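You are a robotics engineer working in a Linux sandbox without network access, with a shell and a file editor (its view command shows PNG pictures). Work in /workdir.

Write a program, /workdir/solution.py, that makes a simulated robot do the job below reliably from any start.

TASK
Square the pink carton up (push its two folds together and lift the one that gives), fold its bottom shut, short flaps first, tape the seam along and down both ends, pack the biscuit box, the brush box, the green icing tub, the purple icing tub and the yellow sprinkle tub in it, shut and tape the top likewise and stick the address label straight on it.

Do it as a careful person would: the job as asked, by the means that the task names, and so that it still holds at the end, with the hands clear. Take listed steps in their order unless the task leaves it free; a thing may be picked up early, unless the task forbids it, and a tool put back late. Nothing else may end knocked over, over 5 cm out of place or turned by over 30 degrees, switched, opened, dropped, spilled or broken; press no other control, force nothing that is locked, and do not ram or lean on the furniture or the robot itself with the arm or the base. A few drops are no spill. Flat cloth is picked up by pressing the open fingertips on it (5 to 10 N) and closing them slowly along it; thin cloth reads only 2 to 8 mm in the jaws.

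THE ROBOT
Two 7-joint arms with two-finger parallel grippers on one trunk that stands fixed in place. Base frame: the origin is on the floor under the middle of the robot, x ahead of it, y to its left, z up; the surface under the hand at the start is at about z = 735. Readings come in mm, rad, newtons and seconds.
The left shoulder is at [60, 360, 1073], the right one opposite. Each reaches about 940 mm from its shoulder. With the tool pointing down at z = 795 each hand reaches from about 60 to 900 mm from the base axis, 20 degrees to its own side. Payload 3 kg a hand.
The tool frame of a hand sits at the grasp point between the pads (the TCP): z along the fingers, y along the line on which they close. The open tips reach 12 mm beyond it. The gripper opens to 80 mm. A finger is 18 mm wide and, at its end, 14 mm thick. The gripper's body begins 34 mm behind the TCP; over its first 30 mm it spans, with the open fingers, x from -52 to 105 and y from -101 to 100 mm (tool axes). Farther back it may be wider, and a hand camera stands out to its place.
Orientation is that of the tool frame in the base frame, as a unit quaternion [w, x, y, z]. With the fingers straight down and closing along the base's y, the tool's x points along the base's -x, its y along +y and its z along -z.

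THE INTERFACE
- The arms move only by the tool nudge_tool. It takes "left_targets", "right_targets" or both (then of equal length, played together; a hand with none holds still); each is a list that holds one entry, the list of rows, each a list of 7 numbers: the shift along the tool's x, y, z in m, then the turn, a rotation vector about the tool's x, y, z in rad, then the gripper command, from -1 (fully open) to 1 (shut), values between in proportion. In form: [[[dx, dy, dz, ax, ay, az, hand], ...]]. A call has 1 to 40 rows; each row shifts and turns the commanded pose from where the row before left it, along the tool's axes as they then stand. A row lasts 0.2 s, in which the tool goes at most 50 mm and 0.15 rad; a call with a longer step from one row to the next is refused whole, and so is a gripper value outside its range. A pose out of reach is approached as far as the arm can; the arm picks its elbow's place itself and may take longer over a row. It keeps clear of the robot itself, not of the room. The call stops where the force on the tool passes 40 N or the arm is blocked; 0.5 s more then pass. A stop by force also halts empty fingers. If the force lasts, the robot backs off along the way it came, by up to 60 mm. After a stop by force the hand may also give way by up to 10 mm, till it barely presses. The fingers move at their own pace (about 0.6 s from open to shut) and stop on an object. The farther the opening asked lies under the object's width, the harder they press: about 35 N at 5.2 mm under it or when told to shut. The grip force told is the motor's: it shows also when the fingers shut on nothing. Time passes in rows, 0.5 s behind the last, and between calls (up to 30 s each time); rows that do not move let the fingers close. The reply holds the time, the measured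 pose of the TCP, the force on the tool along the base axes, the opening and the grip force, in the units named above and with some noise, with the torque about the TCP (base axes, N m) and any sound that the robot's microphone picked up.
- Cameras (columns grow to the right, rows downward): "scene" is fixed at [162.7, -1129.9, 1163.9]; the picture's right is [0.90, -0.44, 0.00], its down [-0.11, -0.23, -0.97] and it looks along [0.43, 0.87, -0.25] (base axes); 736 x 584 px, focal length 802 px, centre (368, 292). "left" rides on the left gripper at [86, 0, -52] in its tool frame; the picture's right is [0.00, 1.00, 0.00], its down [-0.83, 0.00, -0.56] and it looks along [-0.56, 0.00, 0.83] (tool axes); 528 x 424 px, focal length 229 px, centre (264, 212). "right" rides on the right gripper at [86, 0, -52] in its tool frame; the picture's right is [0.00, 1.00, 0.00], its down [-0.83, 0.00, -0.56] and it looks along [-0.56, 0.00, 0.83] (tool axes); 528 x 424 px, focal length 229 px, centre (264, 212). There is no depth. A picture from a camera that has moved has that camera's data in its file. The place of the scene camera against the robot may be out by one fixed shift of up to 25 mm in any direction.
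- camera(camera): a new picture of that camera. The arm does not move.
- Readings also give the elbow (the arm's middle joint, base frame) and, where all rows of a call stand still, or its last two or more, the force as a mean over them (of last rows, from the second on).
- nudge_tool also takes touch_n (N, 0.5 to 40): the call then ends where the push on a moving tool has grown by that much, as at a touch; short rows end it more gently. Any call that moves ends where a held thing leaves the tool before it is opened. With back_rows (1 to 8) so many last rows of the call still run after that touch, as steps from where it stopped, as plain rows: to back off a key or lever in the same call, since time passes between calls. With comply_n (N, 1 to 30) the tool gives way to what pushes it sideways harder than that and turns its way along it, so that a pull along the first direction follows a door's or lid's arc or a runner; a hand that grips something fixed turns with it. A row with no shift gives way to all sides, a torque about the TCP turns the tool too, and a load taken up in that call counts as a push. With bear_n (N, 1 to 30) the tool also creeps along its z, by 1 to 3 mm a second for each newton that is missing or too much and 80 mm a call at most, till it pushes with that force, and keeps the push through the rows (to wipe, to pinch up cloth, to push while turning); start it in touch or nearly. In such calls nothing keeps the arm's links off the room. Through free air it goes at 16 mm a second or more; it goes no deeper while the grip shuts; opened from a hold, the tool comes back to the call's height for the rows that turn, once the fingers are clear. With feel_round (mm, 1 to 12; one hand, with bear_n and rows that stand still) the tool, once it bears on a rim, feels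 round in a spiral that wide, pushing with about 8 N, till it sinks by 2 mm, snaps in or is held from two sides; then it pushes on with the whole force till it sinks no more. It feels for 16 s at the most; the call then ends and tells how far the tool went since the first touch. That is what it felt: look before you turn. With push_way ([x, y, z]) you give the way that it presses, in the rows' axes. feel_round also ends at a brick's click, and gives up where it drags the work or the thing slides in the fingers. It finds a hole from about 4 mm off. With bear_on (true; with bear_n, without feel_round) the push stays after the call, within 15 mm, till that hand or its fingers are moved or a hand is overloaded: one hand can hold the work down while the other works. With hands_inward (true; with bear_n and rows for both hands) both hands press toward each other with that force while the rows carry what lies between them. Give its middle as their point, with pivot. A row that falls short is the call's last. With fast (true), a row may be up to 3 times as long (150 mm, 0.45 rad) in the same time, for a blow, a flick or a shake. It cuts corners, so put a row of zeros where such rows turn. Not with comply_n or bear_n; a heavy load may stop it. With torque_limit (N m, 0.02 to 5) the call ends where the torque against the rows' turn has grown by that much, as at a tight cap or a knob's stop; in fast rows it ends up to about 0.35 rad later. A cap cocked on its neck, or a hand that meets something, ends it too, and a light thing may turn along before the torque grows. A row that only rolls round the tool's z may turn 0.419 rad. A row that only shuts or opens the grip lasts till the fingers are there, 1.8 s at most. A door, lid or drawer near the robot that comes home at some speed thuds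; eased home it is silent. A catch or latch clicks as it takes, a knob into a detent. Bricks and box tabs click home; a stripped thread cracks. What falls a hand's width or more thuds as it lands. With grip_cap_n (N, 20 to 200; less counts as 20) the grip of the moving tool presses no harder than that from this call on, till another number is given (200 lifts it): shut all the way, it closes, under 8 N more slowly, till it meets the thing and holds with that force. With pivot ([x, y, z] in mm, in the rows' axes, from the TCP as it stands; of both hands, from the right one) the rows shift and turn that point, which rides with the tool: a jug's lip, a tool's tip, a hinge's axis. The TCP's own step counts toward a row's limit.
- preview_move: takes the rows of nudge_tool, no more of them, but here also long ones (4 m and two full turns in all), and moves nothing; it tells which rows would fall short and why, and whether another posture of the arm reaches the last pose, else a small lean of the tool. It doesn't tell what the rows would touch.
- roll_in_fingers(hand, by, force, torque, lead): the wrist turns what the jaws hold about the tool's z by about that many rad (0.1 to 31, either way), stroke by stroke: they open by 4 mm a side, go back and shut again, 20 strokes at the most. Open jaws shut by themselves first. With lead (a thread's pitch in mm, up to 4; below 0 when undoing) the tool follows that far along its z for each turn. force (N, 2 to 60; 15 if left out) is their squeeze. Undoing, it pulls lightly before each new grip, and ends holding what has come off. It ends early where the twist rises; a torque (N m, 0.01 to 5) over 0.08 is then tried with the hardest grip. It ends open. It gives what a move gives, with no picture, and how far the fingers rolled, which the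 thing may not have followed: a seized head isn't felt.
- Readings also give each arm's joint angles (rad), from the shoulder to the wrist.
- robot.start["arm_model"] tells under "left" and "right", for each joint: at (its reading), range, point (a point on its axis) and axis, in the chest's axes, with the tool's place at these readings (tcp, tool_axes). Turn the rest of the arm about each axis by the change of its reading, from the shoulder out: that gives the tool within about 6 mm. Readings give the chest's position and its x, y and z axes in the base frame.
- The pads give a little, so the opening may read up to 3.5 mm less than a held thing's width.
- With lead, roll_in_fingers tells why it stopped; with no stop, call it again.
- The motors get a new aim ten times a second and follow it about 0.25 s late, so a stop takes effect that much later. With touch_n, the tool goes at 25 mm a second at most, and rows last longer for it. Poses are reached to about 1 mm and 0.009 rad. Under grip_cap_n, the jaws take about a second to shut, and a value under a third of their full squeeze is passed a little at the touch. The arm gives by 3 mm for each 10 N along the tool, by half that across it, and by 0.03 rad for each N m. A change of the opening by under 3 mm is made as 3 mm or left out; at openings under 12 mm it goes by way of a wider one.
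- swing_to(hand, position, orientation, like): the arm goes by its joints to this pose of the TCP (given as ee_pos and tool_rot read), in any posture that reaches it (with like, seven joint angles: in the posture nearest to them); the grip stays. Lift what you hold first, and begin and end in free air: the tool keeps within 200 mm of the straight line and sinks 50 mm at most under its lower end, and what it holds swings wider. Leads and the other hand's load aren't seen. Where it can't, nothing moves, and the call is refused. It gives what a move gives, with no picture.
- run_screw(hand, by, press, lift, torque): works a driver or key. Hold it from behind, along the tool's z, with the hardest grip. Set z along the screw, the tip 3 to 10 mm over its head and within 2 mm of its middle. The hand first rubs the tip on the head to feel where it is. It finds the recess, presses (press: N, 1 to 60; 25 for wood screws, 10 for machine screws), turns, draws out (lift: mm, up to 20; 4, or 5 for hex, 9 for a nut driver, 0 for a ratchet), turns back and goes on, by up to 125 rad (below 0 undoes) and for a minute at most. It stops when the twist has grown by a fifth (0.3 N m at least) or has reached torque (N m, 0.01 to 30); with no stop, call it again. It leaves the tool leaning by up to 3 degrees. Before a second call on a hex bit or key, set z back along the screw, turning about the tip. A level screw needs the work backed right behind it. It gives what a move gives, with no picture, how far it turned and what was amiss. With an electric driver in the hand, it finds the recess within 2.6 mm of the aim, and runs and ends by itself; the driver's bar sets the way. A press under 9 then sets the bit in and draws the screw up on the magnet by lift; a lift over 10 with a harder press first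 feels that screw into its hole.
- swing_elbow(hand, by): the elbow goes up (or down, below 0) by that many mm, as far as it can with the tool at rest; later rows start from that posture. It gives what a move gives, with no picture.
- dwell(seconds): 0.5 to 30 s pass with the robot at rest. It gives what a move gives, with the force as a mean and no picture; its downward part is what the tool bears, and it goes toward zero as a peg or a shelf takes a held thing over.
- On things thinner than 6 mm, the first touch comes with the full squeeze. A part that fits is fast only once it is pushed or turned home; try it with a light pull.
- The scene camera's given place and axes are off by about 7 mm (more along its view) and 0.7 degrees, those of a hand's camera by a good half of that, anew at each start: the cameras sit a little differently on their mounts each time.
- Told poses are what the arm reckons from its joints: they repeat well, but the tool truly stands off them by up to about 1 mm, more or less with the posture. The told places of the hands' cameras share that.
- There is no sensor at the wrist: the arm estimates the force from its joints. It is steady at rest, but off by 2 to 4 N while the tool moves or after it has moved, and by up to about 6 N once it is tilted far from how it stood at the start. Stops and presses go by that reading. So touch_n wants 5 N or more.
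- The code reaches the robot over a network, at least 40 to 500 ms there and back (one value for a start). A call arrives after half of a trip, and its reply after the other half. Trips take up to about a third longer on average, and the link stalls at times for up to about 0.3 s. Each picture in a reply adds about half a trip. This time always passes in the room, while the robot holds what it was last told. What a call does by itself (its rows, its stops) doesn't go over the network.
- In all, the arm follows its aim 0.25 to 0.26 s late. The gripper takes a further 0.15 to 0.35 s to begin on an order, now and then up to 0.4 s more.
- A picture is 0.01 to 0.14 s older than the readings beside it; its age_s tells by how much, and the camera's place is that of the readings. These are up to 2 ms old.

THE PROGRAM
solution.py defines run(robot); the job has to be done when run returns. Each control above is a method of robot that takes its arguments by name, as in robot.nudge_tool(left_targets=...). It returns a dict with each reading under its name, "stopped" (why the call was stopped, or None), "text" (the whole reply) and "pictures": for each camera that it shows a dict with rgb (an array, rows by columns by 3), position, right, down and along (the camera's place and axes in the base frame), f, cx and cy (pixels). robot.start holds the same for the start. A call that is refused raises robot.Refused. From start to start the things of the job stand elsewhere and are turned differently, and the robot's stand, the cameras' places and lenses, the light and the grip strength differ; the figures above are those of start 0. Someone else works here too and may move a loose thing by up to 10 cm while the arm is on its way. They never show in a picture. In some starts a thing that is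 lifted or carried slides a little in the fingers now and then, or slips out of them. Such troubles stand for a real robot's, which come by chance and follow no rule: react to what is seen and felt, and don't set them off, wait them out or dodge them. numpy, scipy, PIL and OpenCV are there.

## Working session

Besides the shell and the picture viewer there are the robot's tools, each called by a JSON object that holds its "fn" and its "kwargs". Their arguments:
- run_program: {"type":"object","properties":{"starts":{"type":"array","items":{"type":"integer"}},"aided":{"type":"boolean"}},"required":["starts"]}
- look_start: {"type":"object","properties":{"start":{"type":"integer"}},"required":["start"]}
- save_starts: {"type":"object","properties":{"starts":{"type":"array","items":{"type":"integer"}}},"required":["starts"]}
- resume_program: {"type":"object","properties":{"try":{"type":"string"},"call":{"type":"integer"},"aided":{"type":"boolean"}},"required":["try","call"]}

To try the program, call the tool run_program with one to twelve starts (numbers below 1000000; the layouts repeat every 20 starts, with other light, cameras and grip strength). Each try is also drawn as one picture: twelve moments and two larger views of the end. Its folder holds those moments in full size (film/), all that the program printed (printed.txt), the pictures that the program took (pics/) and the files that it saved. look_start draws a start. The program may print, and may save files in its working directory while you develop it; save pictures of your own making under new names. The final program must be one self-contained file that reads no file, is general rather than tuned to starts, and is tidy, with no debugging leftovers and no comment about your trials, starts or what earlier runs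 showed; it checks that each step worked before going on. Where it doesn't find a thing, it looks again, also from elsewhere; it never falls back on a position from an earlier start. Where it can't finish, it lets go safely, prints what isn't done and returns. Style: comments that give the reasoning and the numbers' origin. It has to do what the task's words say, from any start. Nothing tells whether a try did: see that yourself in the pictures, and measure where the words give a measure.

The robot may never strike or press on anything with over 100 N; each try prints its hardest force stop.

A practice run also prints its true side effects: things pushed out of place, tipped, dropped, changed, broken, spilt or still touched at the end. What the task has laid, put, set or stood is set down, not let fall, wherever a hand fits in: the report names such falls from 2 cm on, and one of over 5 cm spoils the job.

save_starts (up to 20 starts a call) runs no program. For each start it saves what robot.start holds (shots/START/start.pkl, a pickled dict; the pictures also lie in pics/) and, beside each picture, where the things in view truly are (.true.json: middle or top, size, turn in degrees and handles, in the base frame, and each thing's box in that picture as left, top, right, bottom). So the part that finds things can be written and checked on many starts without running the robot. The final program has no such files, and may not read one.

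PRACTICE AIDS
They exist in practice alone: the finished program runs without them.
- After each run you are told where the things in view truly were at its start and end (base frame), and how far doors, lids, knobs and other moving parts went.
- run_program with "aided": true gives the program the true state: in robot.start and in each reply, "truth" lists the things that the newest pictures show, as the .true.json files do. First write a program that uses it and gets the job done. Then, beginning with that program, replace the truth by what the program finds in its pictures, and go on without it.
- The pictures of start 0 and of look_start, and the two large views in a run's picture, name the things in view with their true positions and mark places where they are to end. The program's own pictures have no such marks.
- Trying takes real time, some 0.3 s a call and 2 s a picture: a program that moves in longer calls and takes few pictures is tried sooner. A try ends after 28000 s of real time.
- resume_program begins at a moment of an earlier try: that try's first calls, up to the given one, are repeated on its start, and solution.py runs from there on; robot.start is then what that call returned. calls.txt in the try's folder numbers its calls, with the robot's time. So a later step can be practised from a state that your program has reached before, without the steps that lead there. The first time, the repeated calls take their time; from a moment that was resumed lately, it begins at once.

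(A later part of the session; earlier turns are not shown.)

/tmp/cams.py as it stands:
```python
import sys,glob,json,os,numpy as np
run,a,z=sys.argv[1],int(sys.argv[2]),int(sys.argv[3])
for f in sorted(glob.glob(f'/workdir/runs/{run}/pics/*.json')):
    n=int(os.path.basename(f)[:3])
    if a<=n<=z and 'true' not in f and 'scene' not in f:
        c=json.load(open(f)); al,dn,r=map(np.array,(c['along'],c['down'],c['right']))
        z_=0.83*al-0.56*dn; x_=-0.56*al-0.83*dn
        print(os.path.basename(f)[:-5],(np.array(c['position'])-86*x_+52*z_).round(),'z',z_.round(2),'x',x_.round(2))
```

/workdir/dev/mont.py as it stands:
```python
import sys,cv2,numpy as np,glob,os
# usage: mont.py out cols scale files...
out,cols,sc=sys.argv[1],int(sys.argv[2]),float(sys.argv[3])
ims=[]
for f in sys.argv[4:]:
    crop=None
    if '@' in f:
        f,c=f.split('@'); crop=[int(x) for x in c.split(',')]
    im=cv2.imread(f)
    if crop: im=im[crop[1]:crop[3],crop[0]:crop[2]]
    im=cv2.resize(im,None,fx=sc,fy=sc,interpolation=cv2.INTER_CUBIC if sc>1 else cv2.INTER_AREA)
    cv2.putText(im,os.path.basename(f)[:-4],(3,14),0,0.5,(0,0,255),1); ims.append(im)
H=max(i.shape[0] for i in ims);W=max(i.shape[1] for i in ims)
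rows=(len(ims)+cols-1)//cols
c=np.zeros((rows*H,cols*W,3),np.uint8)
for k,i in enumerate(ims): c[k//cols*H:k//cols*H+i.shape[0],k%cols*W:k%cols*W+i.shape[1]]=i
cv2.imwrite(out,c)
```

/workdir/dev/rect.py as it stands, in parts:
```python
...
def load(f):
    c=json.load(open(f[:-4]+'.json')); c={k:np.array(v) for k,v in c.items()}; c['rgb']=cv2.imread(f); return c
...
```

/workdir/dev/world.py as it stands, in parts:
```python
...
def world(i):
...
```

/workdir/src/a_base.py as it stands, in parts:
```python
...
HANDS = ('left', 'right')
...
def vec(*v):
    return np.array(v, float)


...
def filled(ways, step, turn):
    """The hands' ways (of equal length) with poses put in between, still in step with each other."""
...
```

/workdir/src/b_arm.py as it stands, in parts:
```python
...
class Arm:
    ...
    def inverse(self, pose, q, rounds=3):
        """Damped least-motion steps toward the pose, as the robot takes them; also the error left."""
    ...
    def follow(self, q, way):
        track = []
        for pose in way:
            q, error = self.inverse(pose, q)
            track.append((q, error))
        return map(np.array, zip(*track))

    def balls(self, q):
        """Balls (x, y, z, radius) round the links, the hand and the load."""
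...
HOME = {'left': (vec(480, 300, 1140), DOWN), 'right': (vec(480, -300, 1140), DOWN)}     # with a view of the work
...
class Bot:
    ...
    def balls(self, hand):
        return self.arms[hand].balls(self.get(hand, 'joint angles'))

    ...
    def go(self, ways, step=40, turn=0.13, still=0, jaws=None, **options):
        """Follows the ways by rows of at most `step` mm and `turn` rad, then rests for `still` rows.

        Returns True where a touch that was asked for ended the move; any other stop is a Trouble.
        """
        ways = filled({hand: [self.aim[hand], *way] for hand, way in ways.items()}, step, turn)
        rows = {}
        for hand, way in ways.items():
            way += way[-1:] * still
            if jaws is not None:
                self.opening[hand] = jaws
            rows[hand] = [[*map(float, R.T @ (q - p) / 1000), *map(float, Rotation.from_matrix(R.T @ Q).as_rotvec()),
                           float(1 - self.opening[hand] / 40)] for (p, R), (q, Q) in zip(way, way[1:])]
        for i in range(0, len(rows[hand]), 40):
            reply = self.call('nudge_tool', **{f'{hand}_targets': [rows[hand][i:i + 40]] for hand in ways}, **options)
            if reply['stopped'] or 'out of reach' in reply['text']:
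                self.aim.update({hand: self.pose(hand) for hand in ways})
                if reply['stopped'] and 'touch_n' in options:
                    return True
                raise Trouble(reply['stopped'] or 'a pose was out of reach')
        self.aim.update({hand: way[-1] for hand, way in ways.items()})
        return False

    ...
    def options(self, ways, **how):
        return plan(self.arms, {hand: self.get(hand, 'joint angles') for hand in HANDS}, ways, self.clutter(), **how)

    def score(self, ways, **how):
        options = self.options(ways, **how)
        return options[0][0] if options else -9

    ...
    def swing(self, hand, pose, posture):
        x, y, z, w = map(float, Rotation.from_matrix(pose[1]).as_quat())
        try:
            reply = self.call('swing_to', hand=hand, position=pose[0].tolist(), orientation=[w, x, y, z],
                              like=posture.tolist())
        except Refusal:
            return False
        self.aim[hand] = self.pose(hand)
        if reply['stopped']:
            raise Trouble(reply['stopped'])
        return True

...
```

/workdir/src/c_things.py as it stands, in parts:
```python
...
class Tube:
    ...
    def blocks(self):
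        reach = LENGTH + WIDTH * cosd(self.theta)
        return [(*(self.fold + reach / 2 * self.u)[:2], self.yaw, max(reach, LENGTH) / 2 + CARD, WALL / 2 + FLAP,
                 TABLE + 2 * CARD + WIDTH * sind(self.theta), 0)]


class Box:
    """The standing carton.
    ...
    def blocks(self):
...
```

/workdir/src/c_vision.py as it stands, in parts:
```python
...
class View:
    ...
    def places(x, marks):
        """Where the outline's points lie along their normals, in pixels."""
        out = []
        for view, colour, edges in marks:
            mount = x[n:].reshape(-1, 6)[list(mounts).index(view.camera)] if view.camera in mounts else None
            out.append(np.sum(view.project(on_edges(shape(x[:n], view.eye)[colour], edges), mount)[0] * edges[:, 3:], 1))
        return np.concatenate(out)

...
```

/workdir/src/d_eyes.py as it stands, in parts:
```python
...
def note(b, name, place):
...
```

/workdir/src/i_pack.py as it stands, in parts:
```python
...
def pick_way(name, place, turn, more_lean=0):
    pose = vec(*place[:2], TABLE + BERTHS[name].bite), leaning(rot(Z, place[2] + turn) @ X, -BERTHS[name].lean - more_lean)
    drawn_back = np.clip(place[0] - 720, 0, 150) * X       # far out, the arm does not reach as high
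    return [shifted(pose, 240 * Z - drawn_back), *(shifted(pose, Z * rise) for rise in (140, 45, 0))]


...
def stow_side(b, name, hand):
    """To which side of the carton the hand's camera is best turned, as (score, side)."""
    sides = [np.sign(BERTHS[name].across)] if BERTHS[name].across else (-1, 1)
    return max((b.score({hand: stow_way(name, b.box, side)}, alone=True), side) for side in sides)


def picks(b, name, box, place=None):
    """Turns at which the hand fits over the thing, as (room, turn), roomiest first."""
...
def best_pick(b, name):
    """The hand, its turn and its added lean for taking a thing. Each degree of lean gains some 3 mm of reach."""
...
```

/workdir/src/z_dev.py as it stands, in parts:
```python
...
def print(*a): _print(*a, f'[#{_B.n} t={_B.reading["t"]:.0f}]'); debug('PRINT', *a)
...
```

View /workdir/runs/091_start417/film.png

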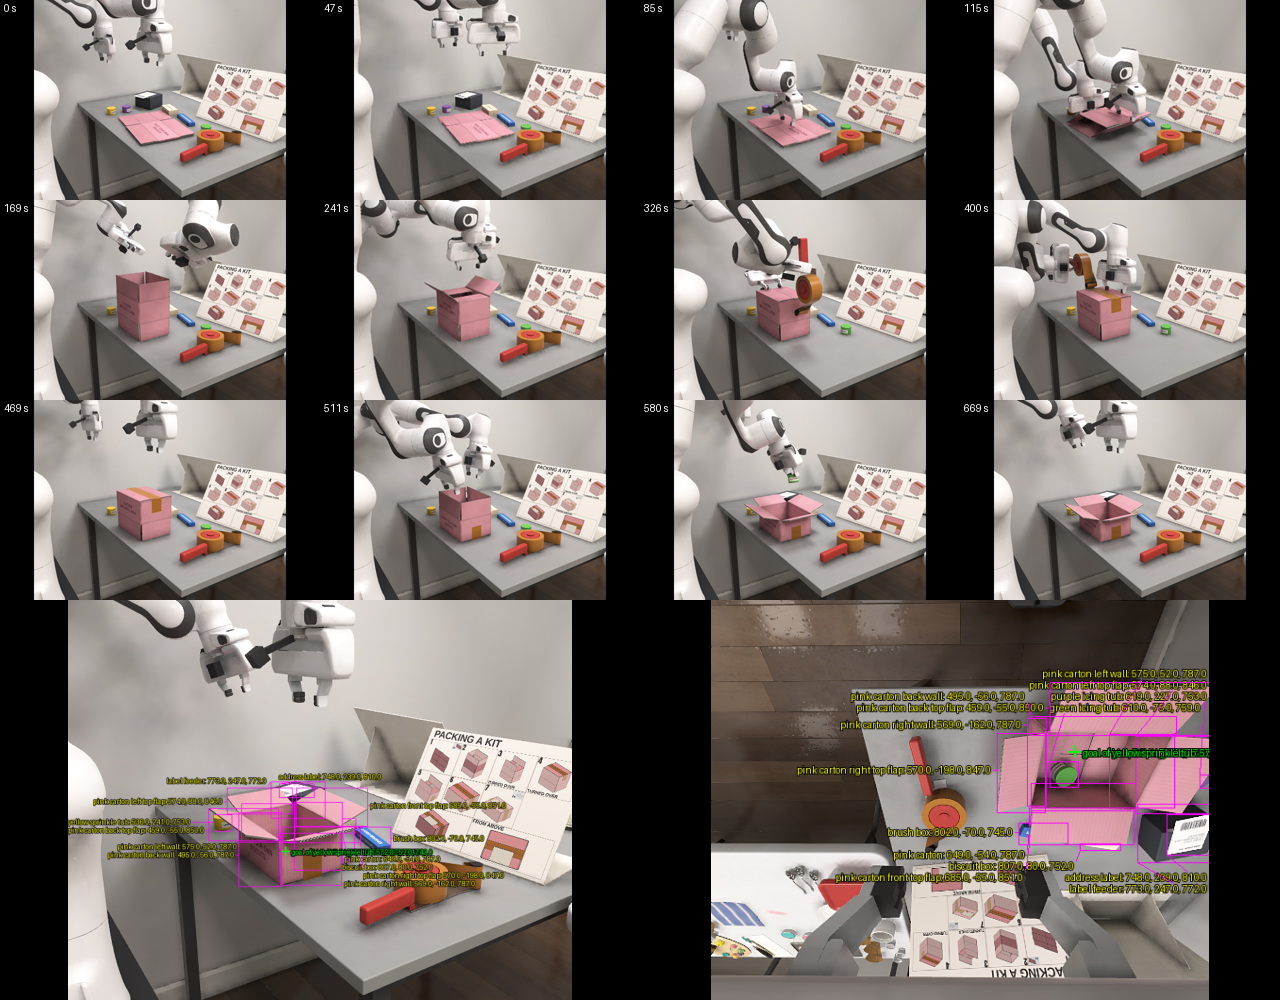

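```bash
cd /workdir; sed -n '/^def world/,$p' dev/world.py; grep -l "forearm" runs/0[7-9]*/printed.txt | head -20; P=runs/091_start417/pics; python3 dev/mont.py /tmp/m.png 2 1 $P/325_left.png $P/342_left.png $P/351_left.png $P/358_scene.png@0,0,528,424
```

```text
def world(i):
    b=Bot(Rb(i)); T=things(i); b.missing=[]
    for name in (*GOODS,'tape gun','label'):
        t=T.get({'tape gun': 'red tape gun', 'label': 'address label'}.get(name, name))
        if not t: b.missing.append(name); continue
        note(b,name,vec(*t.get('handles',[t['centre']])[0][:2], t['yaw']+90*(name=='label')))
    b.tube=true_tube(T); b.edge=(b.tube.fold+180*b.tube.u)[0]-150; b.T=T
    return b
runs/074_start15/printed.txt
runs/074_start3/printed.txt
runs/084_start147/printed.txt
runs/084_start166/printed.txt
runs/089_start0/printed.txt
runs/090_start18/printed.txt
runs/091_start417/printed.txt
```

View /tmp/m.png

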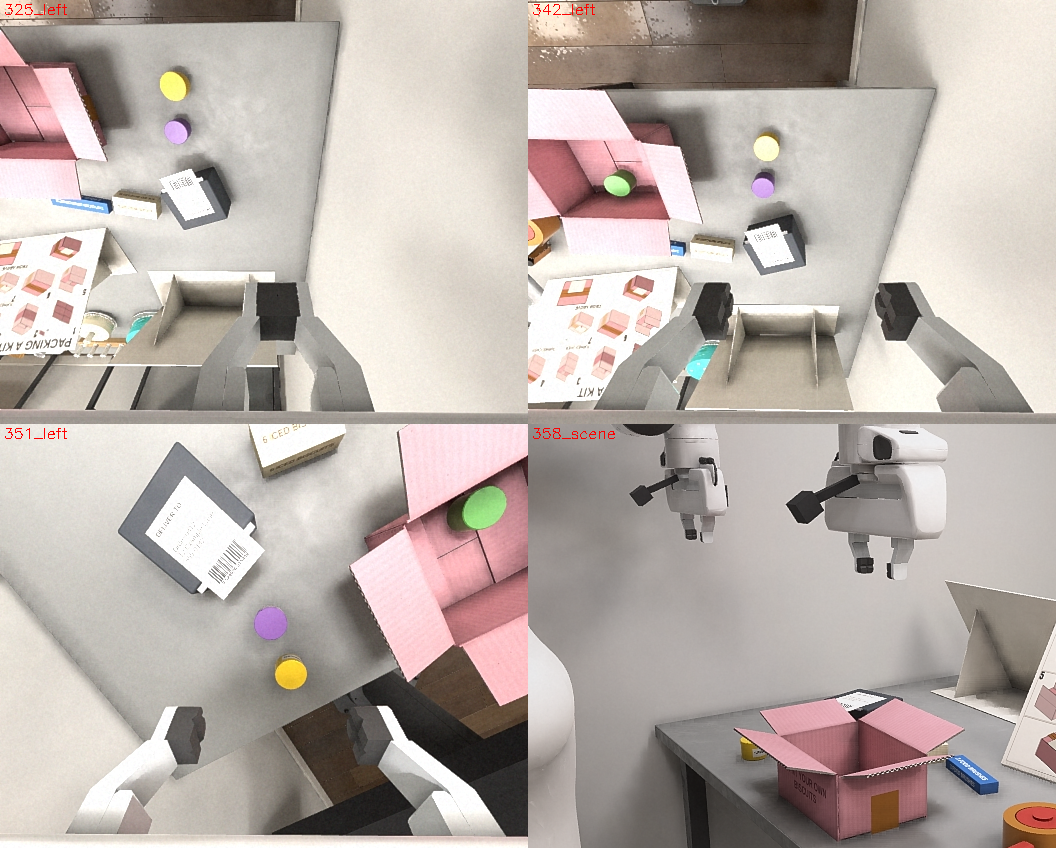

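```bash
cd /workdir; cat > /tmp/l5.py <<'E'
exec(open('/workdir/dev/world.py').read())
np.set_printoptions(precision=2)
def ray(f,u,v,z=735):
    c=json.load(open(f)); d=np.array(c['along'])+np.array(c['right'])*(u-c['cx'])/c['f']+np.array(c['down'])*(v-c['cy'])/c['f']; p=np.array(c['position']); return (p+d*(z-p[2])/d[2]).round()
f='/workdir/runs/091_start417/pics/325_left.json'; print(ray(f,339,22),ray(f,307,280),ray(f,296,10,0))
b=world(17); print(b.missing)
for n,p in {'biscuit box':(807,80,-101),'brush box':(802,-70,-102),'purple icing tub':(621,229,0),'yellow sprinkle tub':(536,241,0),'label':(748,239,18)}.items(): note(b,n,vec(*p))
b.blocks.pop('green icing tub'); b.box=Box(572,-52,88,True,0,(-72,-71,-70,-72)); b.blocks['carton']=b.box.blocks()
name='purple icing tub'
for h in HANDS:
    q=b.arms[h].inverse(HOME[h],b.arms[h].zero[None],30)[0][0]; b.reading[h+'_joint angles']=q; b.aim[h]=HOME[h]
print(best_pick(b,name))
for turn in (135,150,165,-30,-45,-15):
    way=pick_way(name,b.places[name],turn); print(turn,way[0][1][:,0].round(2))
way=pick_way(name,b.places[name],-30)
arm=b.arms['left']
for s,q in b.options({'left':way},alone=True)[:12]:
    tr,e=arm.follow(q['left'][None],filled({'l':way},40,.15)['l']); B=arm.balls(tr[:,0])
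    print(round(s,2),q['left'],'->',tr[-1,0],(B[:,:7,1]+B[:,:7,3]).max(1).round())
E
python3 /tmp/l5.py; for r in 084_start147 084_start166; do grep -B6 -A1 -m1 "forearm" runs/$r/log.txt | cut -c1-170; done
```

```text
[445. 550. 735.] [1126.  565.  735.] [337. 549.   0.]
[]
('left', 330, 0)
135 [-0.66  0.66  0.34]
150 [-0.81  0.47  0.34]
165 [-0.91  0.24  0.34]
-30 [ 0.81 -0.47  0.34]
-45 [ 0.66 -0.66  0.34]
-15 [ 0.91 -0.24  0.34]
-0.36 [ 1.87 -0.47 -1.64  2.27 -0.65  0.58 -3.02] -> [ 2.67 -0.74 -2.61  2.14 -1.28  0.15 -2.52] [546. 541. 538. 535. 533. 529. 524. 519. 514.]
-0.25 [ 1.61  1.26 -1.74  2.19  1.54  1.38  1.99] -> [ 1.5   1.43 -1.26  2.16  1.99  1.12  1.83] [266. 265. 263. 262. 260. 259. 258. 258. 256.]
-0.23 [ 1.56  1.49 -1.82  2.19  1.68  1.58  1.99] -> [ 1.57  1.66 -1.34  2.18  2.11  1.31  1.92] [267. 266. 265. 264. 264. 263. 262. 262. 262.]
-0.59 [ 1.92 -0.25 -1.7   2.3  -0.27  0.49 -3.27] -> [ 2.86 -0.66 -2.83  2.19 -0.94  0.01 -2.75] [485. 486. 492. 494. 494. 489. 482. 474. 476.]
-0.69 [-1.28  0.6   1.53  2.25 -0.83  0.66 -2.9 ] -> [-0.64  0.83  0.71  2.12 -1.44  0.28 -2.46] [579. 574. 570. 567. 564. 561. 557. 555. 552.]
-1.3 [ 1.87 -0.9  -1.53  2.22 -1.14  0.89 -2.74] -> [ 2.22 -1.1  -2.13  2.12 -1.67  0.58 -2.45] [640. 639. 638. 636. 634. 632. 630. 629. 627.]
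-1.35 [-0.15  0.03  0.37  2.31  0.2   0.48 -3.61] -> [-0.02  0.61  0.23  2.28  0.03 -0.06 -3.55] [426. 428. 430. 431. 432. 431. 430. 428. 427.]
-1.3 [ 2.03 -0.13 -1.81  2.31 -0.03  0.47 -3.44] -> [ 2.86 -0.65 -2.86  2.21 -0.86 -0.01 -2.81] [449. 470. 480. 484. 484. 480. 473. 469. 478.]
-1.44 [-1.26  0.99  1.63  2.21 -1.21  0.96 -2.71] -> [-0.97  1.18  1.07  2.12 -1.73  0.67 -2.47] [654. 654. 653. 652. 651. 649. 647. 645. 643.]
-1.89 [ 0.04  0.03  0.18  2.31  0.21  0.48 -3.61] -> [-0.    0.61  0.23  2.28  0.15 -0.06 -3.65] [424. 424. 423. 423. 424. 425. 425. 425. 425.]
-1.89 [ 0.32  0.03 -0.1   2.3   0.23  0.48 -3.63] -> [-0.    0.61  0.23  2.28  0.15 -0.06 -3.65] [423. 419. 415. 414. 417. 422. 424. 425. 425.]
-1.89 [ 0.46  0.03 -0.24  2.3   0.24  0.48 -3.63] -> [-0.    0.61  0.23  2.28  0.15 -0.06 -3.65] [422. 416. 411. 409. 413. 420. 424. 425. 425.]
#434 824s ready<lay R[ 491 -257 1152] F[-1  0 -3] w22.0
#435 826s ready<hold_flaps L[ 488   18 1028] F[ 2 -2  0] w80.0
   #437 carton [490. -55.  90.   1.  92.  92.  32.  34.] 0.81/349 err [ 0.5  0.1  0.3 -0.4] true [96. 92. 32. 34.] 
#438 828s hold_flaps<lay L[472  21 955] F[ 3 -3  3] w80.0
#439 835s hold_flaps<lay L[491  21 857] F[ 1  0 13] w79.0
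#440 839s hold_flaps<lay L[488  29 859] F[ 0 -2 10] w80.0
   >> the left forearm leant on something, up to 50 N
   >> stopped in row 12 (left hand): the arm was blocked (forearm on something outside); the commanded pose is now the measured one
   ready score 0.07
#475 824s ready<hold_flaps L[ 447  -18 1028] F[ 0  0 -1] w80.1
   #477 carton [448. -93.  90.   1.  92.  92.  31.  36.] 0.85/333 err [ 1.2 -0.3 -0.1 -0.3] true [93. 94. 32. 36.] 
#478 826s hold_flaps<lay L[430 -18 956] F[-1  0  0] w80.1
#479 833s hold_flaps<lay L[448 -18 856] F[-2  0 13] w78.9
#480 836s hold_flaps<lay L[444 -10 856] F[-4 -1  7] w80.1
   >> the left forearm leant on something, up to 48 N
   >> stopped in row 12 (left hand): the arm was blocked (forearm on something outside); the commanded pose is now the measured one
```

```bash
cd /workdir; cat >> /tmp/l5.py <<'E'
print('----')
for room,turn in picks(b,name,b.box):
    way=pick_way(name,b.places[name],turn)
    print(turn,round(room),[round(b.score({h:way},alone=True),2) for h in HANDS], 'no box',[round(r) for r,t in picks(b,name,None) if t==turn])
print([stow_side(b,name,h) for h in HANDS])
E
python3 /tmp/l5.py | sed -n '/----/,$p'; grep -h -A1 "ready score -" runs/08[48]*/log.txt runs/07[5-8]*/log.txt | grep -v "^--" | paste - - | awk '{print $3,$6}' | sort -k2 | awk '{a[$2]=a[$2]" "$1} END{for(k in a) print k,a[k]}' | cut -c1-250
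```

```text
----
330 13 [np.float64(-0.36), -9] no box [15]
345 4 [np.float64(0.21), np.float64(0.14)] no box [15]
315 0 [np.float64(0.05), -9] no box [0]
0 0 [np.float64(0.5), np.float64(0.21)] no box [15]
60 0 [np.float64(0.79), np.float64(0.27)] no box [0]
300 -2 [np.float64(0.42), -9] no box [-2]
195 -3 [np.float64(0.7), -9] no box [-3]
180 -3 [np.float64(0.69), -9] no box [-3]
210 -4 [np.float64(0.72), -9] no box [-4]
75 -4 [np.float64(0.78), np.float64(0.16)] no box [-4]
45 -6 [np.float64(0.79), np.float64(0.28)] no box [15]
225 -6 [np.float64(0.74), -9] no box [-6]
165 -7 [np.float64(0.69), -9] no box [1]
15 -9 [np.float64(0.56), np.float64(0.26)] no box [15]
30 -11 [np.float64(0.57), np.float64(0.28)] no box [15]
150 -11 [np.float64(0.69), -9] no box [-5]
285 -11 [np.float64(0.35), -9] no box [-11]
270 -11 [np.float64(0.63), -9] no box [-11]
255 -11 [np.float64(0.77), -9] no box [-11]
240 -11 [np.float64(0.76), -9] no box [-11]
135 -11 [np.float64(0.7), -9] no box [-11]
120 -11 [np.float64(0.72), np.float64(-0.18)] no box [-11]
105 -11 [np.float64(0.74), np.float64(0.15)] no box [-11]
90 -11 [np.float64(0.76), np.float64(0.09)] no box [-11]
[(np.float64(0.6600185628668063), np.int64(-1)), (np.float64(0.7292636399497072), np.int64(-1))]
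ready<  -0.02 -0.07 -0.08
ready<fetch  -0.0 -0.08 -0.11 -0.11 -0.11 -0.11 -0.12 -0.12
ready<give_up  -0.09
ready<down_left_wall  -0.05 -0.08 -0.08 -0.1 -0.21 -0.21 -0.27 -0.29 -0.29 -0.39 -40.66 -41.41 -7.65
ready<lay  -0.11
2  -0.08
```

```bash
cd /workdir; for r in 091_start412 091_start415 091_start420; do echo == $r; ls runs/$r/pics | grep png | tail -44 | sed 's/.png//' | tr '\n' ' '; echo; done; tail -125 runs/091_start420/calls.txt | head -75 | sed 's/nudge_tool/n/; s/camera/c/; s/swing_to/SW/; s/ s / /' | tr '\n' ';'
```

```text
== 091_start412
549_right 552_scene 553_left 554_right 563_scene 564_left 565_right 574_scene 575_left 576_right 580_right 582_right 590_scene 591_left 592_right 596_right 598_right 607_scene 608_left 612_scene 613_left 616_scene 617_left 629_scene 630_left 648_scene 649_left 654_scene 655_left 674_scene 675_left 683_scene 684_left 685_right 686_scene 687_left 688_right 693_left 695_left 704_scene 705_right 739_scene 740_left 741_right 
== 091_start415
451_scene 452_left 453_right 456_scene 457_left 458_right 466_scene 467_left 468_right 477_scene 478_left 479_right 483_right 485_right 503_scene 504_left 508_scene 509_left 512_scene 513_left 525_scene 526_left 544_scene 545_left 550_scene 551_left 573_scene 574_left 579_scene 580_left 581_right 582_scene 583_left 584_right 585_scene 586_left 587_right 592_left 594_left 603_scene 604_right 639_scene 640_left 641_right 
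== 091_start420
520_scene 521_left 522_right 523_scene 524_left 525_right 529_right 531_right 549_scene 550_left 554_scene 555_left 558_scene 559_left 571_scene 572_left 588_scene 589_left 594_scene 595_left 619_scene 620_left 621_right 624_left 625_right 628_left 629_right 632_left 633_right 636_left 637_right 640_scene 641_left 642_right 643_scene 644_left 645_right 650_left 652_left 661_scene 662_right 696_scene 697_left 698_right 
537 957.7 n;538 959.0 n;539 960.2 n;540 961.5 n;541 962.8 n;542 964.0 n;543 966.5 n;544 969.0 n;545 972.2 n;546 974.5 n;547 976.7 n;548 980.5 SW;549 983.4 n;550 986.6 n;551 991.5 n;552 991.7 c;553 991.9 c;554 993.5 n;555 997.1 SW;556 999.2 n;557 1002.0 n;558 1002.2 c;559 1002.5 c;560 1008.1 n;561 1009.4 n;562 1010.7 n;563 1011.9 n;564 1013.2 n;565 1015.3 n;566 1017.3 n;567 1019.4 n;568 1021.5 n;569 1023.5 n;570 1026.0 n;571 1028.5 n;572 1030.2 n;573 1031.8 n;574 1033.5 n;575 1036.4 n;576 1038.6 n;577 1042.3 SW;578 1049.5 n;579 1052.9 SW;580 1054.6 SW;581 1057.7 SW;582 1057.8 c;583 1058.1 c;584 1058.3 c;585 1062.4 SW;586 1064.8 SW;587 1065.1 c;588 1065.3 c;589 1071.8 SW;590 1075.0 SW;591 1075.2 c;592 1075.4 c;593 1081.5 SW;594 1083.4 SW;595 1083.5 c;596 1083.8 c;597 1090.9 SW;598 1093.0 SW;599 1093.1 c;600 1093.4 c;601 1102.0 SW;602 1103.9 SW;603 1104.0 c;604 1104.3 c;605 1104.5 c;606 1104.9 c;607 1105.2 c;608 1105.5 c;609 1107.4 SW;610 1108.7 n;611 1111.6 SW;
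```

```bash
cd /workdir; python3 /tmp/cams.py 091_start413 480 640 | cut -c1-100; sed -n '470,560p' runs/091_start413/calls.txt | sed 's/nudge_tool/n/; s/camera/c/; s/swing_to/SW/; s/ [0-9.]* s / /' | tr '\n' ';'; grep -h "postures that suit" runs/0[7-9]*/printed.txt | cut -c1-90 | sort | uniq -c
```

```text
483_left [ 480.  300. 1140.] z [ 0.01 -0.   -1.  ] x [-1.    0.   -0.01]
484_right [ 480. -300. 1140.] z [ 0. -0. -1.] x [-1.  0. -0.]
488_right [ 489. -413.  884.] z [ 0.29  0.04 -0.96] x [-0.95 -0.14 -0.3 ]
490_right [ 486. -412.  819.] z [ 0.29  0.04 -0.96] x [-0.95 -0.13 -0.3 ]
518_left [ 580.  420. 1200.] z [ 0.01  0.   -1.  ] x [-1.    0.   -0.01]
527_left [ 479.  300. 1140.] z [ 0. -0. -1.] x [-1. -0. -0.]
528_right [ 480. -300. 1140.] z [ 0.01  0.   -1.  ] x [-1. -0. -0.]
531_right [ 489. -419.  885.] z [ 0.29  0.05 -0.96] x [-0.94 -0.17 -0.29]
533_right [ 488. -417.  819.] z [ 0.29  0.05 -0.96] x [-0.94 -0.16 -0.29]
560_left [ 580.  420. 1200.] z [ 0.01 -0.   -1.  ] x [-1.   -0.   -0.01]
569_left [ 480.  300. 1140.] z [ 0. -0. -1.] x [-1.  0. -0.]
570_right [ 480. -300. 1140.] z [ 0.01  0.   -1.  ] x [-1.    0.   -0.01]
573_right [ 490. -424.  884.] z [ 0.29  0.05 -0.96] x [-0.94 -0.18 -0.3 ]
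575_right [ 489. -422.  819.] z [ 0.29  0.05 -0.96] x [-0.94 -0.17 -0.3 ]
591_left [ 475.   -3. 1029.] z [-0.   -0.18 -0.99] x [ 0.02  0.99 -0.18]
596_left [476.  11. 853.] z [-0.02 -0.85 -0.52] x [ 0.01  0.52 -0.85]
600_left [476.  11. 853.] z [-0.02 -0.85 -0.52] x [ 0.01  0.52 -0.85]
613_left [476.  11. 853.] z [-0.02 -0.85 -0.52] x [ 0.01  0.52 -0.85]
634_left [ 580.  420. 1200.] z [ 0. -0. -1.] x [-1.  0. -0.]
640_left [535. -77. 853.] z [-0.33 -0.1  -0.94] x [ 0.9   0.29 -0.34]
470 SW;471 SW;472 SW;473 n;474 SW;475 SW;476 SW;477 SW;478 SW;479 SW;480 c;481 c;482 n;483 n;484 n;485 n;486 n;487 SW;488 SW;489 c;490 c;491 c;492 SW;493 n;494 c;495 n;496 c;497 n;498 n;499 n;500 n;501 n;502 SW;503 SW;504 SW;505 SW;506 SW;507 SW;508 SW;509 SW;510 SW;511 SW;512 SW;513 n;514 SW;515 SW;516 SW;517 SW;518 SW;519 SW;520 c;521 c;522 n;523 n;524 n;525 n;526 n;527 SW;528 SW;529 c;530 c;531 c;532 SW;533 n;534 c;535 n;536 c;537 n;538 n;539 n;540 n;541 n;542 SW;543 SW;544 SW;545 SW;546 SW;547 SW;548 SW;549 SW;550 c;551 c;552 n;553 n;554 n;555 c;556 c;557 n;558 n;559 c;560 c;      2 While taping the top: the arms do not get into postures that suit.
```

```bash
cd /workdir; cat src/g_carry.py | sed -n '/^def work_place/,$p'; grep -n "def shut" -A32 src/f_flaps.py
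```

```text
def work_place(b, upright):
    """Where the carton is shut and taped. The arms need it at least 440 mm ahead for that."""
    peeling = hand_balls(peel_way(b.places['label'])[1:3], 50)

    def hands_for(box):
        if upright:
            return clasp(box.rim - 14 * Z, 90, 0, 14)
        return clasp(box.foot(146) + 37 * box.f, 90, 30, 14) + clasp(box.top - 75 * Z, 90, 180, 14)

    def room_at(box):
        return min(gap_to_blocks(taping_balls(box), b.blocks['label']), gap_to_blocks(peeling, box.blocks()) if upright else 15)

    return best_place(b, upright, 440, hands_for, room_at)


def clasp(middle, yaw, roll, gap, pitch=7):
    """Both hands with their fingertips flat on the end walls, `gap` off them; at roll 0 the cameras are up.

    Only the tips' flat ends have grip on card, so the hands slope by no more than 7 degrees while they hold.
    """
    s, pitch = vec(cosd(yaw), sind(yaw), 0), pitch * cosd(roll)
    poses = []
    for out in (s, -s):
        up = rot(s, roll) @ Z
        R = frame(-out * cosd(pitch) - up * sind(pitch), up)
        poses.append((middle + out * (END + gap + 9 * sind(abs(pitch))) - R[:, 2] * TIP, R))
    return poses


def roll_ways(start, end, height=965):
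    """Clasps the carton, lifts it, rolls it and sets it down; start and end are (middle, yaw, roll) of the clasp."""
    def at(place, rise, gap, pitch=7):
        return clasp(place[0] + rise * Z, *place[1:], gap, pitch)

    # 5 mm of overlap a side presses with some 15 N; at 965 mm the corners swing clear of the goods.
    rolling = [[a + (b - a) * k for a, b in zip(start, end)] for k in np.linspace(0, 1, 11)]
    stages = {'near': [at(start, 190, 50, 25), at(start, 0, 14)], 'press': [at(start, 0, -5), at(start, 15, -5)],
              'roll': [at(place, height - place[0][2], -5) for place in rolling] + [at(end, 12, -5)],
              'set': [at(end, 0, -5), at(end, 0, 14)], 'away': [at(end, 210, 50, 25)]}
    return {name: paired(moments) for name, moments in stages.items()}


def roll_carton(b, choices_for, goal, opening):
    """Takes the carton to the goal by the best of the ways that `choices_for` makes for it as it is seen."""
    def merit(stages):
        room = min(gap_to_blocks(hand_balls(way, opening), b.clutter()) for way in joined(stages).values())
        return min(b.score(joined(stages)), 0.15) + min(room, 15) / 100

    choices = choices_for(b.box or b.tube)
    best = max(range(len(choices)), key=lambda k: merit(choices[k]))
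    b.ready(joined(choices[best]), opening)
    stages = choices_for(see_carton(b))[best]
    b.go(stages['near'], step=30, turn=0.12)
    b.go(stages['press'], step=5)
    try:
        b.go(stages['roll'], step=25, turn=0.12)
    except Trouble:                                        # it is not left in the air: back the way it came
        ways = joined(stages)
        reached = min(range(2, 16), key=lambda k: steps_between(b.aim['left'], ways['left'][k], 1, 0.005))
        b.go({hand: way[max(reached - 1, 2):0:-1] for hand, way in ways.items()}, step=10, turn=0.08)
        raise
    b.box = goal
    b.go(stages['set'], step=4)
    b.go(stages['away'], step=35, turn=0.12)
    see_carton(b)


def upend(b):
    """Stands the squared tube bottom up.

    The clasp is high and 20 mm toward the bottom flaps, which keeps the hands above the goods at both ends.
    """
    def choice(tube, up, roll):
        start = tube.fold + (LENGTH / 2 + (up - CARD) * cosd(tube.theta)) * tube.u - 20 * tube.v + up * Z
        end = goal.foot(FLAP + WALL / 2 + 21) + (up - CARD - WIDTH / 2) * goal.f
        return roll_ways((start, tube.yaw + 180, roll), (end, goal.yaw, roll + 90))

    def choices_for(tube):
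        return [choice(tube, up, roll) for up in (115, 127) for roll in (-90, -60, -45, -30, -135, -180)]

    if not b.box:
        goal = work_place(b, False)
        roll_carton(b, choices_for, goal, 20)


def turn_over(b):
    """The clasp begins as low as the cameras, which hang down then, allow. The wrists still end lower than the feeder."""
    def choices_for(box):
        return [roll_ways((box.top - 75 * Z, box.yaw, -180), (goal.foot(76), goal.yaw, 0))]

    if not b.box.upright:
        # Nearer than 440 mm the arms get cramped, so the carton goes there only to keep a wrist off something.
        goal = best_place(b, True, 410, lambda box: clasp(box.foot(76), 90, 0, 14), lambda box: 6 if box.rim[0] >= 440 else 2)
        roll_carton(b, choices_for, goal, 80)


def recentre(b):
    """Lifts a carton that has been moved away back to its work place, unless splayed flaps cover its end walls."""
    def choices_for(box):
        return [roll_ways((box.rim - 14 * Z, box.yaw, 0), (goal.rim - 14 * Z, goal.yaw, 0), box.rim[2])]

    goal = work_place(b, b.box.upright)
    goal.flaps = b.box.flaps
    astray = np.linalg.norm(goal.rim - b.box.rim) > 40 or abs(b.box.yaw - 90) > 12 or b.box.rim[0] < 425
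    if astray and min(goal.flaps[side] for side in HANDS) > -15:
        roll_carton(b, choices_for, goal, 80)


def shove(b, goal):
    """Slides the open carton to the goal, with two fingers against a wall from inside; they also square it to the robot."""
    for axis, half in (('f', WIDTH / 2), ('s', LENGTH / 2), ('f', WIDTH / 2)):
        def to_go(box):
            return (goal.rim - box.rim) @ getattr(box, axis) * getattr(box, axis)

        def way_for(box):
            out = unit(to_go(box))
            R = frame(-Z, -rot(Z, goal.yaw - box.yaw) @ out)
            start = box.rim - 11 * Z + (half - 9) * out
            end = start + to_go(box) - 8 * out
            return [(p, R) for p in (start - 12 * out + 120 * Z, start - 12 * out, end + 8 * out, end, end + 120 * Z)]

        if np.linalg.norm(to_go(b.box)) > 12:
            hand = max(HANDS, key=lambda hand: b.score({hand: way_for(b.box)}, alone=True))
            b.park(other(hand))
            b.ready({hand: way_for(b.box)}, 80)
            way = way_for(see_carton(b))
            b.move(hand, *way[:2], step=20)
            b.box.rim = b.box.rim + to_go(b.box)
            b.move(hand, *way[2:4], step=8)
            b.move(hand, way[4])
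            see_carton(b)
125:def shut(b):
126-    def least(*flaps):
127-        return min(b.box.flaps[flap] for flap in flaps)
128-
129-    recentre(b)
130-    if least('left', 'right') < 88:
131-        splay(b, long_sides)                               # upright, they would stand in the way of the hands' bodies
132-        fold_short(b)
133-    # Each pressing adds to the creases' set. The empty carton is light, so its flaps have to lie flatter to be caught.
134-    for _ in range(3):
135-        if least('far', 'near') < (27 if b.box.upright else 35):
136-            fold_long(b)
137-            b.home()
138-            see_carton(b)
139-    if least('far', 'near') < 22:
140-        raise Trouble('the flaps do not stay folded')
141-
142-
143-def open_out(b):
144-    recentre(b)
145-    splay(b, long_sides)
146-    splay(b, short_sides)
```

```bash
cd /workdir; wc -l src/*; cat src/i_pack.py
```

```text
   108 src/a_base.py
   426 src/b_arm.py
    80 src/c_things.py
   306 src/c_vision.py
   196 src/d_eyes.py
   127 src/e_stand.py
   146 src/f_flaps.py
   149 src/g_carry.py
   271 src/h_tape.py
   244 src/i_pack.py
   118 src/j_label.py
    45 src/k_main.py
   105 src/z_dev.py
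  2321 total


# ---------------------------------------------------------------- packing

# The short flaps are bent far into the carton to make them stay, which leaves the goods only the middle 60 mm
# of its length: three tubs on the floor, the biscuit box across them and the brush box on top. The hand is
# nearly as long as the opening, so it dips in tilted and leans its camera clear of the rim.
# `bite` is the TCP's height as a thing is taken and `depth` as it is let go, both above the work top: taken by its
# top, a thing hangs as deep into the carton as can be.
Berth = namedtuple('Berth', 'along across bite depth tilt lean')
BERTHS = dict(zip(GOODS, (Berth(-14, 36, 37, 61, 14, 20), Berth(-14, -36, 37, 61, 14, 20), Berth(18, 0, 37, 61, 14, 14),
                          Berth(0, 0, 32, 75, 0, 14), Berth(0, 0, 15, 93, 0, 0))))


def pick_way(name, place, turn, more_lean=0):
    pose = vec(*place[:2], TABLE + BERTHS[name].bite), leaning(rot(Z, place[2] + turn) @ X, -BERTHS[name].lean - more_lean)
    drawn_back = np.clip(place[0] - 720, 0, 150) * X       # far out, the arm does not reach as high
    return [shifted(pose, 240 * Z - drawn_back), *(shifted(pose, Z * rise) for rise in (140, 45, 0))]


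def stow_way(name, box, side):
    berth = BERTHS[name]
    R = rot(np.cross(box.s * (np.sign(berth.along) or 1), Z), berth.tilt) @ leaning(box.f * side, -berth.lean)
    return [(box.foot(up) + berth.along * box.s + berth.across * box.f, R) for up in (265, 165, berth.depth)]


def stow_side(b, name, hand):
    """To which side of the carton the hand's camera is best turned, as (score, side)."""
    sides = [np.sign(BERTHS[name].across)] if BERTHS[name].across else (-1, 1)
    return max((b.score({hand: stow_way(name, b.box, side)}, alone=True), side) for side in sides)


def picks(b, name, box, place=None):
    """Turns at which the hand fits over the thing, as (room, turn), roomiest first."""
    length, width, _, _ = GOODS[name]
    place, blocks = b.places[name] if place is None else place, b.clutter(name)
    if box:                                                # with its splayed flaps
        blocks += [(*box.rim[:2], box.yaw, *halves, box.rim[2] + 35, 0) for halves in ((END + 72, 78), (END, 78 + 72))]
    return sorted(((min(gap_to_blocks(hand_balls(pick_way(name, place, turn)[3:], width + 18), blocks), 15), turn)
                   for turn in range(0, 360, 15 if length == width else 180)), reverse=True)


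def reach_past(pose, balls):
    """How far the hand reaches past the pose toward the leaflet, which leans back right behind the goods."""
    return ((balls - np.r_[pose[0], 0]) @ vec(1, 0, -0.5, 1)).max()


def grasp(b, hand, name, way, balls):
    """Comes down the last of the way, takes the thing and lifts it."""
    b.move(hand, way[2])
    if b.move(hand, way[3], step=5, touch_n=8) and b.aim[hand][0][2] > way[3][0][2] + 3:
        raise Trouble(f'the hand meets something above the {name}')
    b.take(hand, name, GOODS[name][1], balls)
    b.move(hand, *way[2::-1], step=25)


def set_back(b, hand):
    """Sets down what the hand holds, where and as it was taken."""
    if hand in b.held:
        grip = b.held[hand].grip
        b.ready({hand: [shifted(grip, 200 * Z), grip]})
        b.move(hand, shifted(grip, 30 * Z), step=20)
        b.move(hand, grip, step=5, touch_n=7)
        b.let_go(hand, min(b.get(hand, 'grip_width') + 16, 80))
        b.shift(hand, 200 * Z, step=20)


def draw_out(b, name):
    """Slides a box clear where something tall beside it leaves no room for the hand's body.

    For that the fingers stand in line with the box, so that the body is no wider than it.
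    """
    length, width, height, _ = GOODS[name]
    blocks = b.clutter(name) + b.blocks['carton']

    def way_for(place, turn):
        pose = vec(*place[:2], TABLE + height + TIP), rot(Z, place[2] + turn) @ DOWN
        return [shifted(pose, Z * rise) for rise in (220, 0)]

    def merit(move, turn):
        here, there = b.places[name], b.places[name] + move
        room = min(gap_to_blocks(hand_balls(way_for(here, turn)[1:] + way_for(there, turn)[1:], 60), blocks),
                   gap_to_blocks(outline(cuboid(there, length, width, 9, 9)[[0, 2, 6, 4]]), blocks))
        return (min(room, 8) + picks(b, name, None, there)[0][0] + picks(b, name, b.box, there)[0][0] / 4
                - np.linalg.norm(move) / 12)

    moves = [vec(dx, dy, 0) for dx in range(-60, 21, 20) for dy in range(-60, 61, 20)]
    move, turn = max(((move, turn) for move in moves for turn in (90, -90)), key=lambda choice: merit(*choice))
    hand = max(HANDS, key=lambda hand: b.score({hand: way_for(b.places[name], turn)}, alone=True))
    b.park(other(hand))
    b.ready({hand: way_for(b.places[name], turn)}, 60)
    start = close_in(b, hand, name, lambda place: way_for(place, turn))[1]
    b.drag(hand, start, shifted(start, move))
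    note(b, name, b.places[name] + move)
    if not find(b, name, look(b, hand)):
        raise Trouble(f'the {name} is not seen')


def stand_up(b, name):
    """Takes a fallen tub by its round sides and tips it toward its base. From 37 degrees on it comes upright by itself.

    It is tipped by 65. With the camera on the lid's side or on the other, these leans keep the hand off the work top.
    """
    leans, yaw = {1: (15, -50), -1: (-38, 27)}, b.fallen[name]
    blocks = b.clutter(name) + b.blocks['carton']

    def way_for(place, yaw, side, stage):
        R = leaning(side * rot(Z, yaw) @ X, leans[side][stage])
        return [(vec(*place[:2], TABLE + 24 + rise) - 5 * R[:, 2], R) for rise in (200, 120, 55, 0)]

    def merit(hand, way):
        balls, crossing = hand_balls(way[2:], 66), max(-b.arms[hand].side * way[0][0][1], 0)
        return (min(b.score({hand: way}, alone=True), 0.25) + min(gap_to_blocks(balls, blocks), 12) / 30
                - reach_past(way[3], balls) / 500 - crossing / 1500)

    hand, side = max(product(HANDS, leans), key=lambda c: merit(c[0], way_for(b.places[name], yaw, c[1], 0)))
    spots = product((b.places[name], b.taken[name]), range(-135, 181, 45))
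    spot, turn = max(spots, key=lambda c: merit(hand, way_for(*c, side, 1)) - abs(wrap(c[1] - yaw)) / 1500)
    b.park(other(hand))
    b.ready({hand: way_for(b.places[name], yaw, side, 0)}, 66)
    grasp(b, hand, name, close_in(b, hand, name, lambda place: way_for(place, yaw, side, 0)), np.array([[0, 0, 5, 30]]))
    way = way_for(spot, turn, side, 1)
    try:
        b.ready({hand: way})
        b.check_hold(hand)
        b.move(hand, way[2], step=20)
        if b.move(hand, way[3], step=5, touch_n=7) and b.aim[hand][0][2] > way[3][0][2] + 10:
            raise Trouble(f'the hand meets something as it stands the {name} up')
    except Trouble:
        b.withdraw()
        set_back(b, hand)
        raise
    b.let_go(hand, 70)
    note(b, name, spot)
    b.move(hand, way[0], step=20)


def make_way(b):
    """Slides the carton away from the next of the goods where the hand does not fit between."""
    waiting = [name for name in GOODS if name not in b.packed]

    def merit(box):
        passed = [Box(x, y, 90, True) for x, y in ((box.rim[0], b.box.rim[1]), box.rim[:2])]
        if min(gap_to_blocks(footprint(at), b.clutter()) for at in passed) < 8:
            return -np.inf
        rooms = [min(picks(b, name, box)[0][0], 10) for name in waiting]
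        return 2 * rooms[0] + sum(rooms) - np.abs(box.rim - b.box.rim).sum() / 25

    if picks(b, waiting[0], b.box)[0][0] < 8:
        x, y, _ = b.box.rim
        xs = [x, *np.arange(x - 25, max(b.edge + 70, 320), -25)]
        shove(b, max((Box(x, y + dy, 90, True) for x in xs for dy in range(-100, 101, 25)), key=merit))


def best_pick(b, name):
    """The hand, its turn and its added lean for taking a thing. Each degree of lean gains some 3 mm of reach."""
    choices, turns = [], picks(b, name, b.box)
    for hand in HANDS:
        stowing = stow_side(b, name, hand)[0]
        for (room, turn), more_lean in product(turns, (0, 8, 16) if b.places[name][0] > 750 else (0,)):
            way = pick_way(name, b.places[name], turn, more_lean)
            if room >= min(turns[0][0] - 3, 8) and (options := b.options({hand: way}, alone=True)):
                ease = min(options[0][0], stowing, 0.3)
                q = options[0][1][hand]
                # An elbow that is swung far aside sweeps the hand wide on the way.
                swing = np.abs(q - b.get(hand, 'joint angles')).max() + 8 * max(abs(q[1] * np.sin(q[2])) - 0.4, 0)
                past = reach_past(way[3], hand_balls(way[3:], GOODS[name][1] + 18))
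                merit = ease + 3 * min(ease - 0.1, 0) + room / 30 - swing / 50 - past / 250 - more_lean / 35
                choices.append((merit, hand, turn, more_lean))
    if not choices:
        raise Trouble(f'the {name} is out of reach')
    return max(choices)[1:]


def fetch(b, name):
    length, width, height, _ = GOODS[name]
    for _ in range(3):
        if length > width and picks(b, name, None)[0][0] < 5:
            draw_out(b, name)
    make_way(b)
    hand, *how = best_pick(b, name)
    # The label's free end hides what stands under it, and would stick to it: that is come at, and drawn out, at a slant.
    overhung = gap_to_blocks(vec(*b.places[name][:2], TABLE, width / 2)[None], b.blocks['label']) < 0
    back = overhung * rot(Z, b.places['label'][2]) @ -X

    def way_for(place):
        return [shifted(pose, back * by) for pose, by in zip(pick_way(name, place, *how), (150, 120, 85, 0))]

    b.park(other(hand))
    b.ready({hand: way_for(b.places[name])}, width + 18)
    way = close_in(b, hand, name, way_for)
    if name in b.fallen:
        b.move(hand, *way[1::-1])
        stand_up(b, name)
        raise Trouble(f'the {name} had fallen over and has been stood up')
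    balls = [[x * (length - width), 0, BERTHS[name].bite - height / 2, 0.65 * max(width, height)] for x in (-0.5, 0, 0.5)]
    grasp(b, hand, name, way, np.array(balls))


def stow(b, hand):
    name = b.held[hand].name
    width, side = GOODS[name][1], stow_side(b, name, hand)[1]
    b.check_hold(hand)
    b.ready({hand: stow_way(name, b.box, side)})
    way = stow_way(name, see_carton(b), side)
    b.move(hand, *way[:2])
    b.check_hold(hand)
    b.move(hand, shifted(way[2], 50 * Z), step=15)
    if b.move(hand, way[2], step=5, touch_n=7) and b.aim[hand][0][2] > way[2][0][2] + 24:
        raise Trouble(f'the {name} does not go in')
    b.let_go(hand, width + 8)
    b.move(hand, way[1], step=15)
    b.move(hand, way[0])


def lies_inside(b, name, views):
    """Whether a good part of the thing's top is seen in the carton; walls and shade may hide the rest."""
    length, width, height, colour = GOODS[name]
    berth = BERTHS[name]
    level = b.box.foot(min(berth.depth - berth.bite, 6 if length == width else 99) + height)
    points = level + grid(np.arange(-96, 97, 4), np.arange(-68, 69, 4), 0) @ rot(Z, b.box.yaw).T
    return max(np.prod(view.share(colour, points)) for view in views) * 4 * 4 > 0.15 * length * width


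def pack(b, name):
    if not b.held:
        # What has slipped out of the hand and is not seen on the work top may have dropped in.
        if name not in b.blocks or b.box.surrounds(b.places[name]):
            b.home()
            if lies_inside(b, name, look(b, *HANDS)):
                b.blocks.pop(name, None)
                return b.packed.append(name)
        fetch(b, name)
    hand, = b.held
    stow(b, hand)
    if not lies_inside(b, name, look(b, hand)):
        raise Trouble(f'the {name} is not seen in the carton')
    b.packed.append(name)


def shut_top(b):
    if max(b.box.flaps.values()) < -30:
        shove(b, work_place(b, True))
    shut(b)
```

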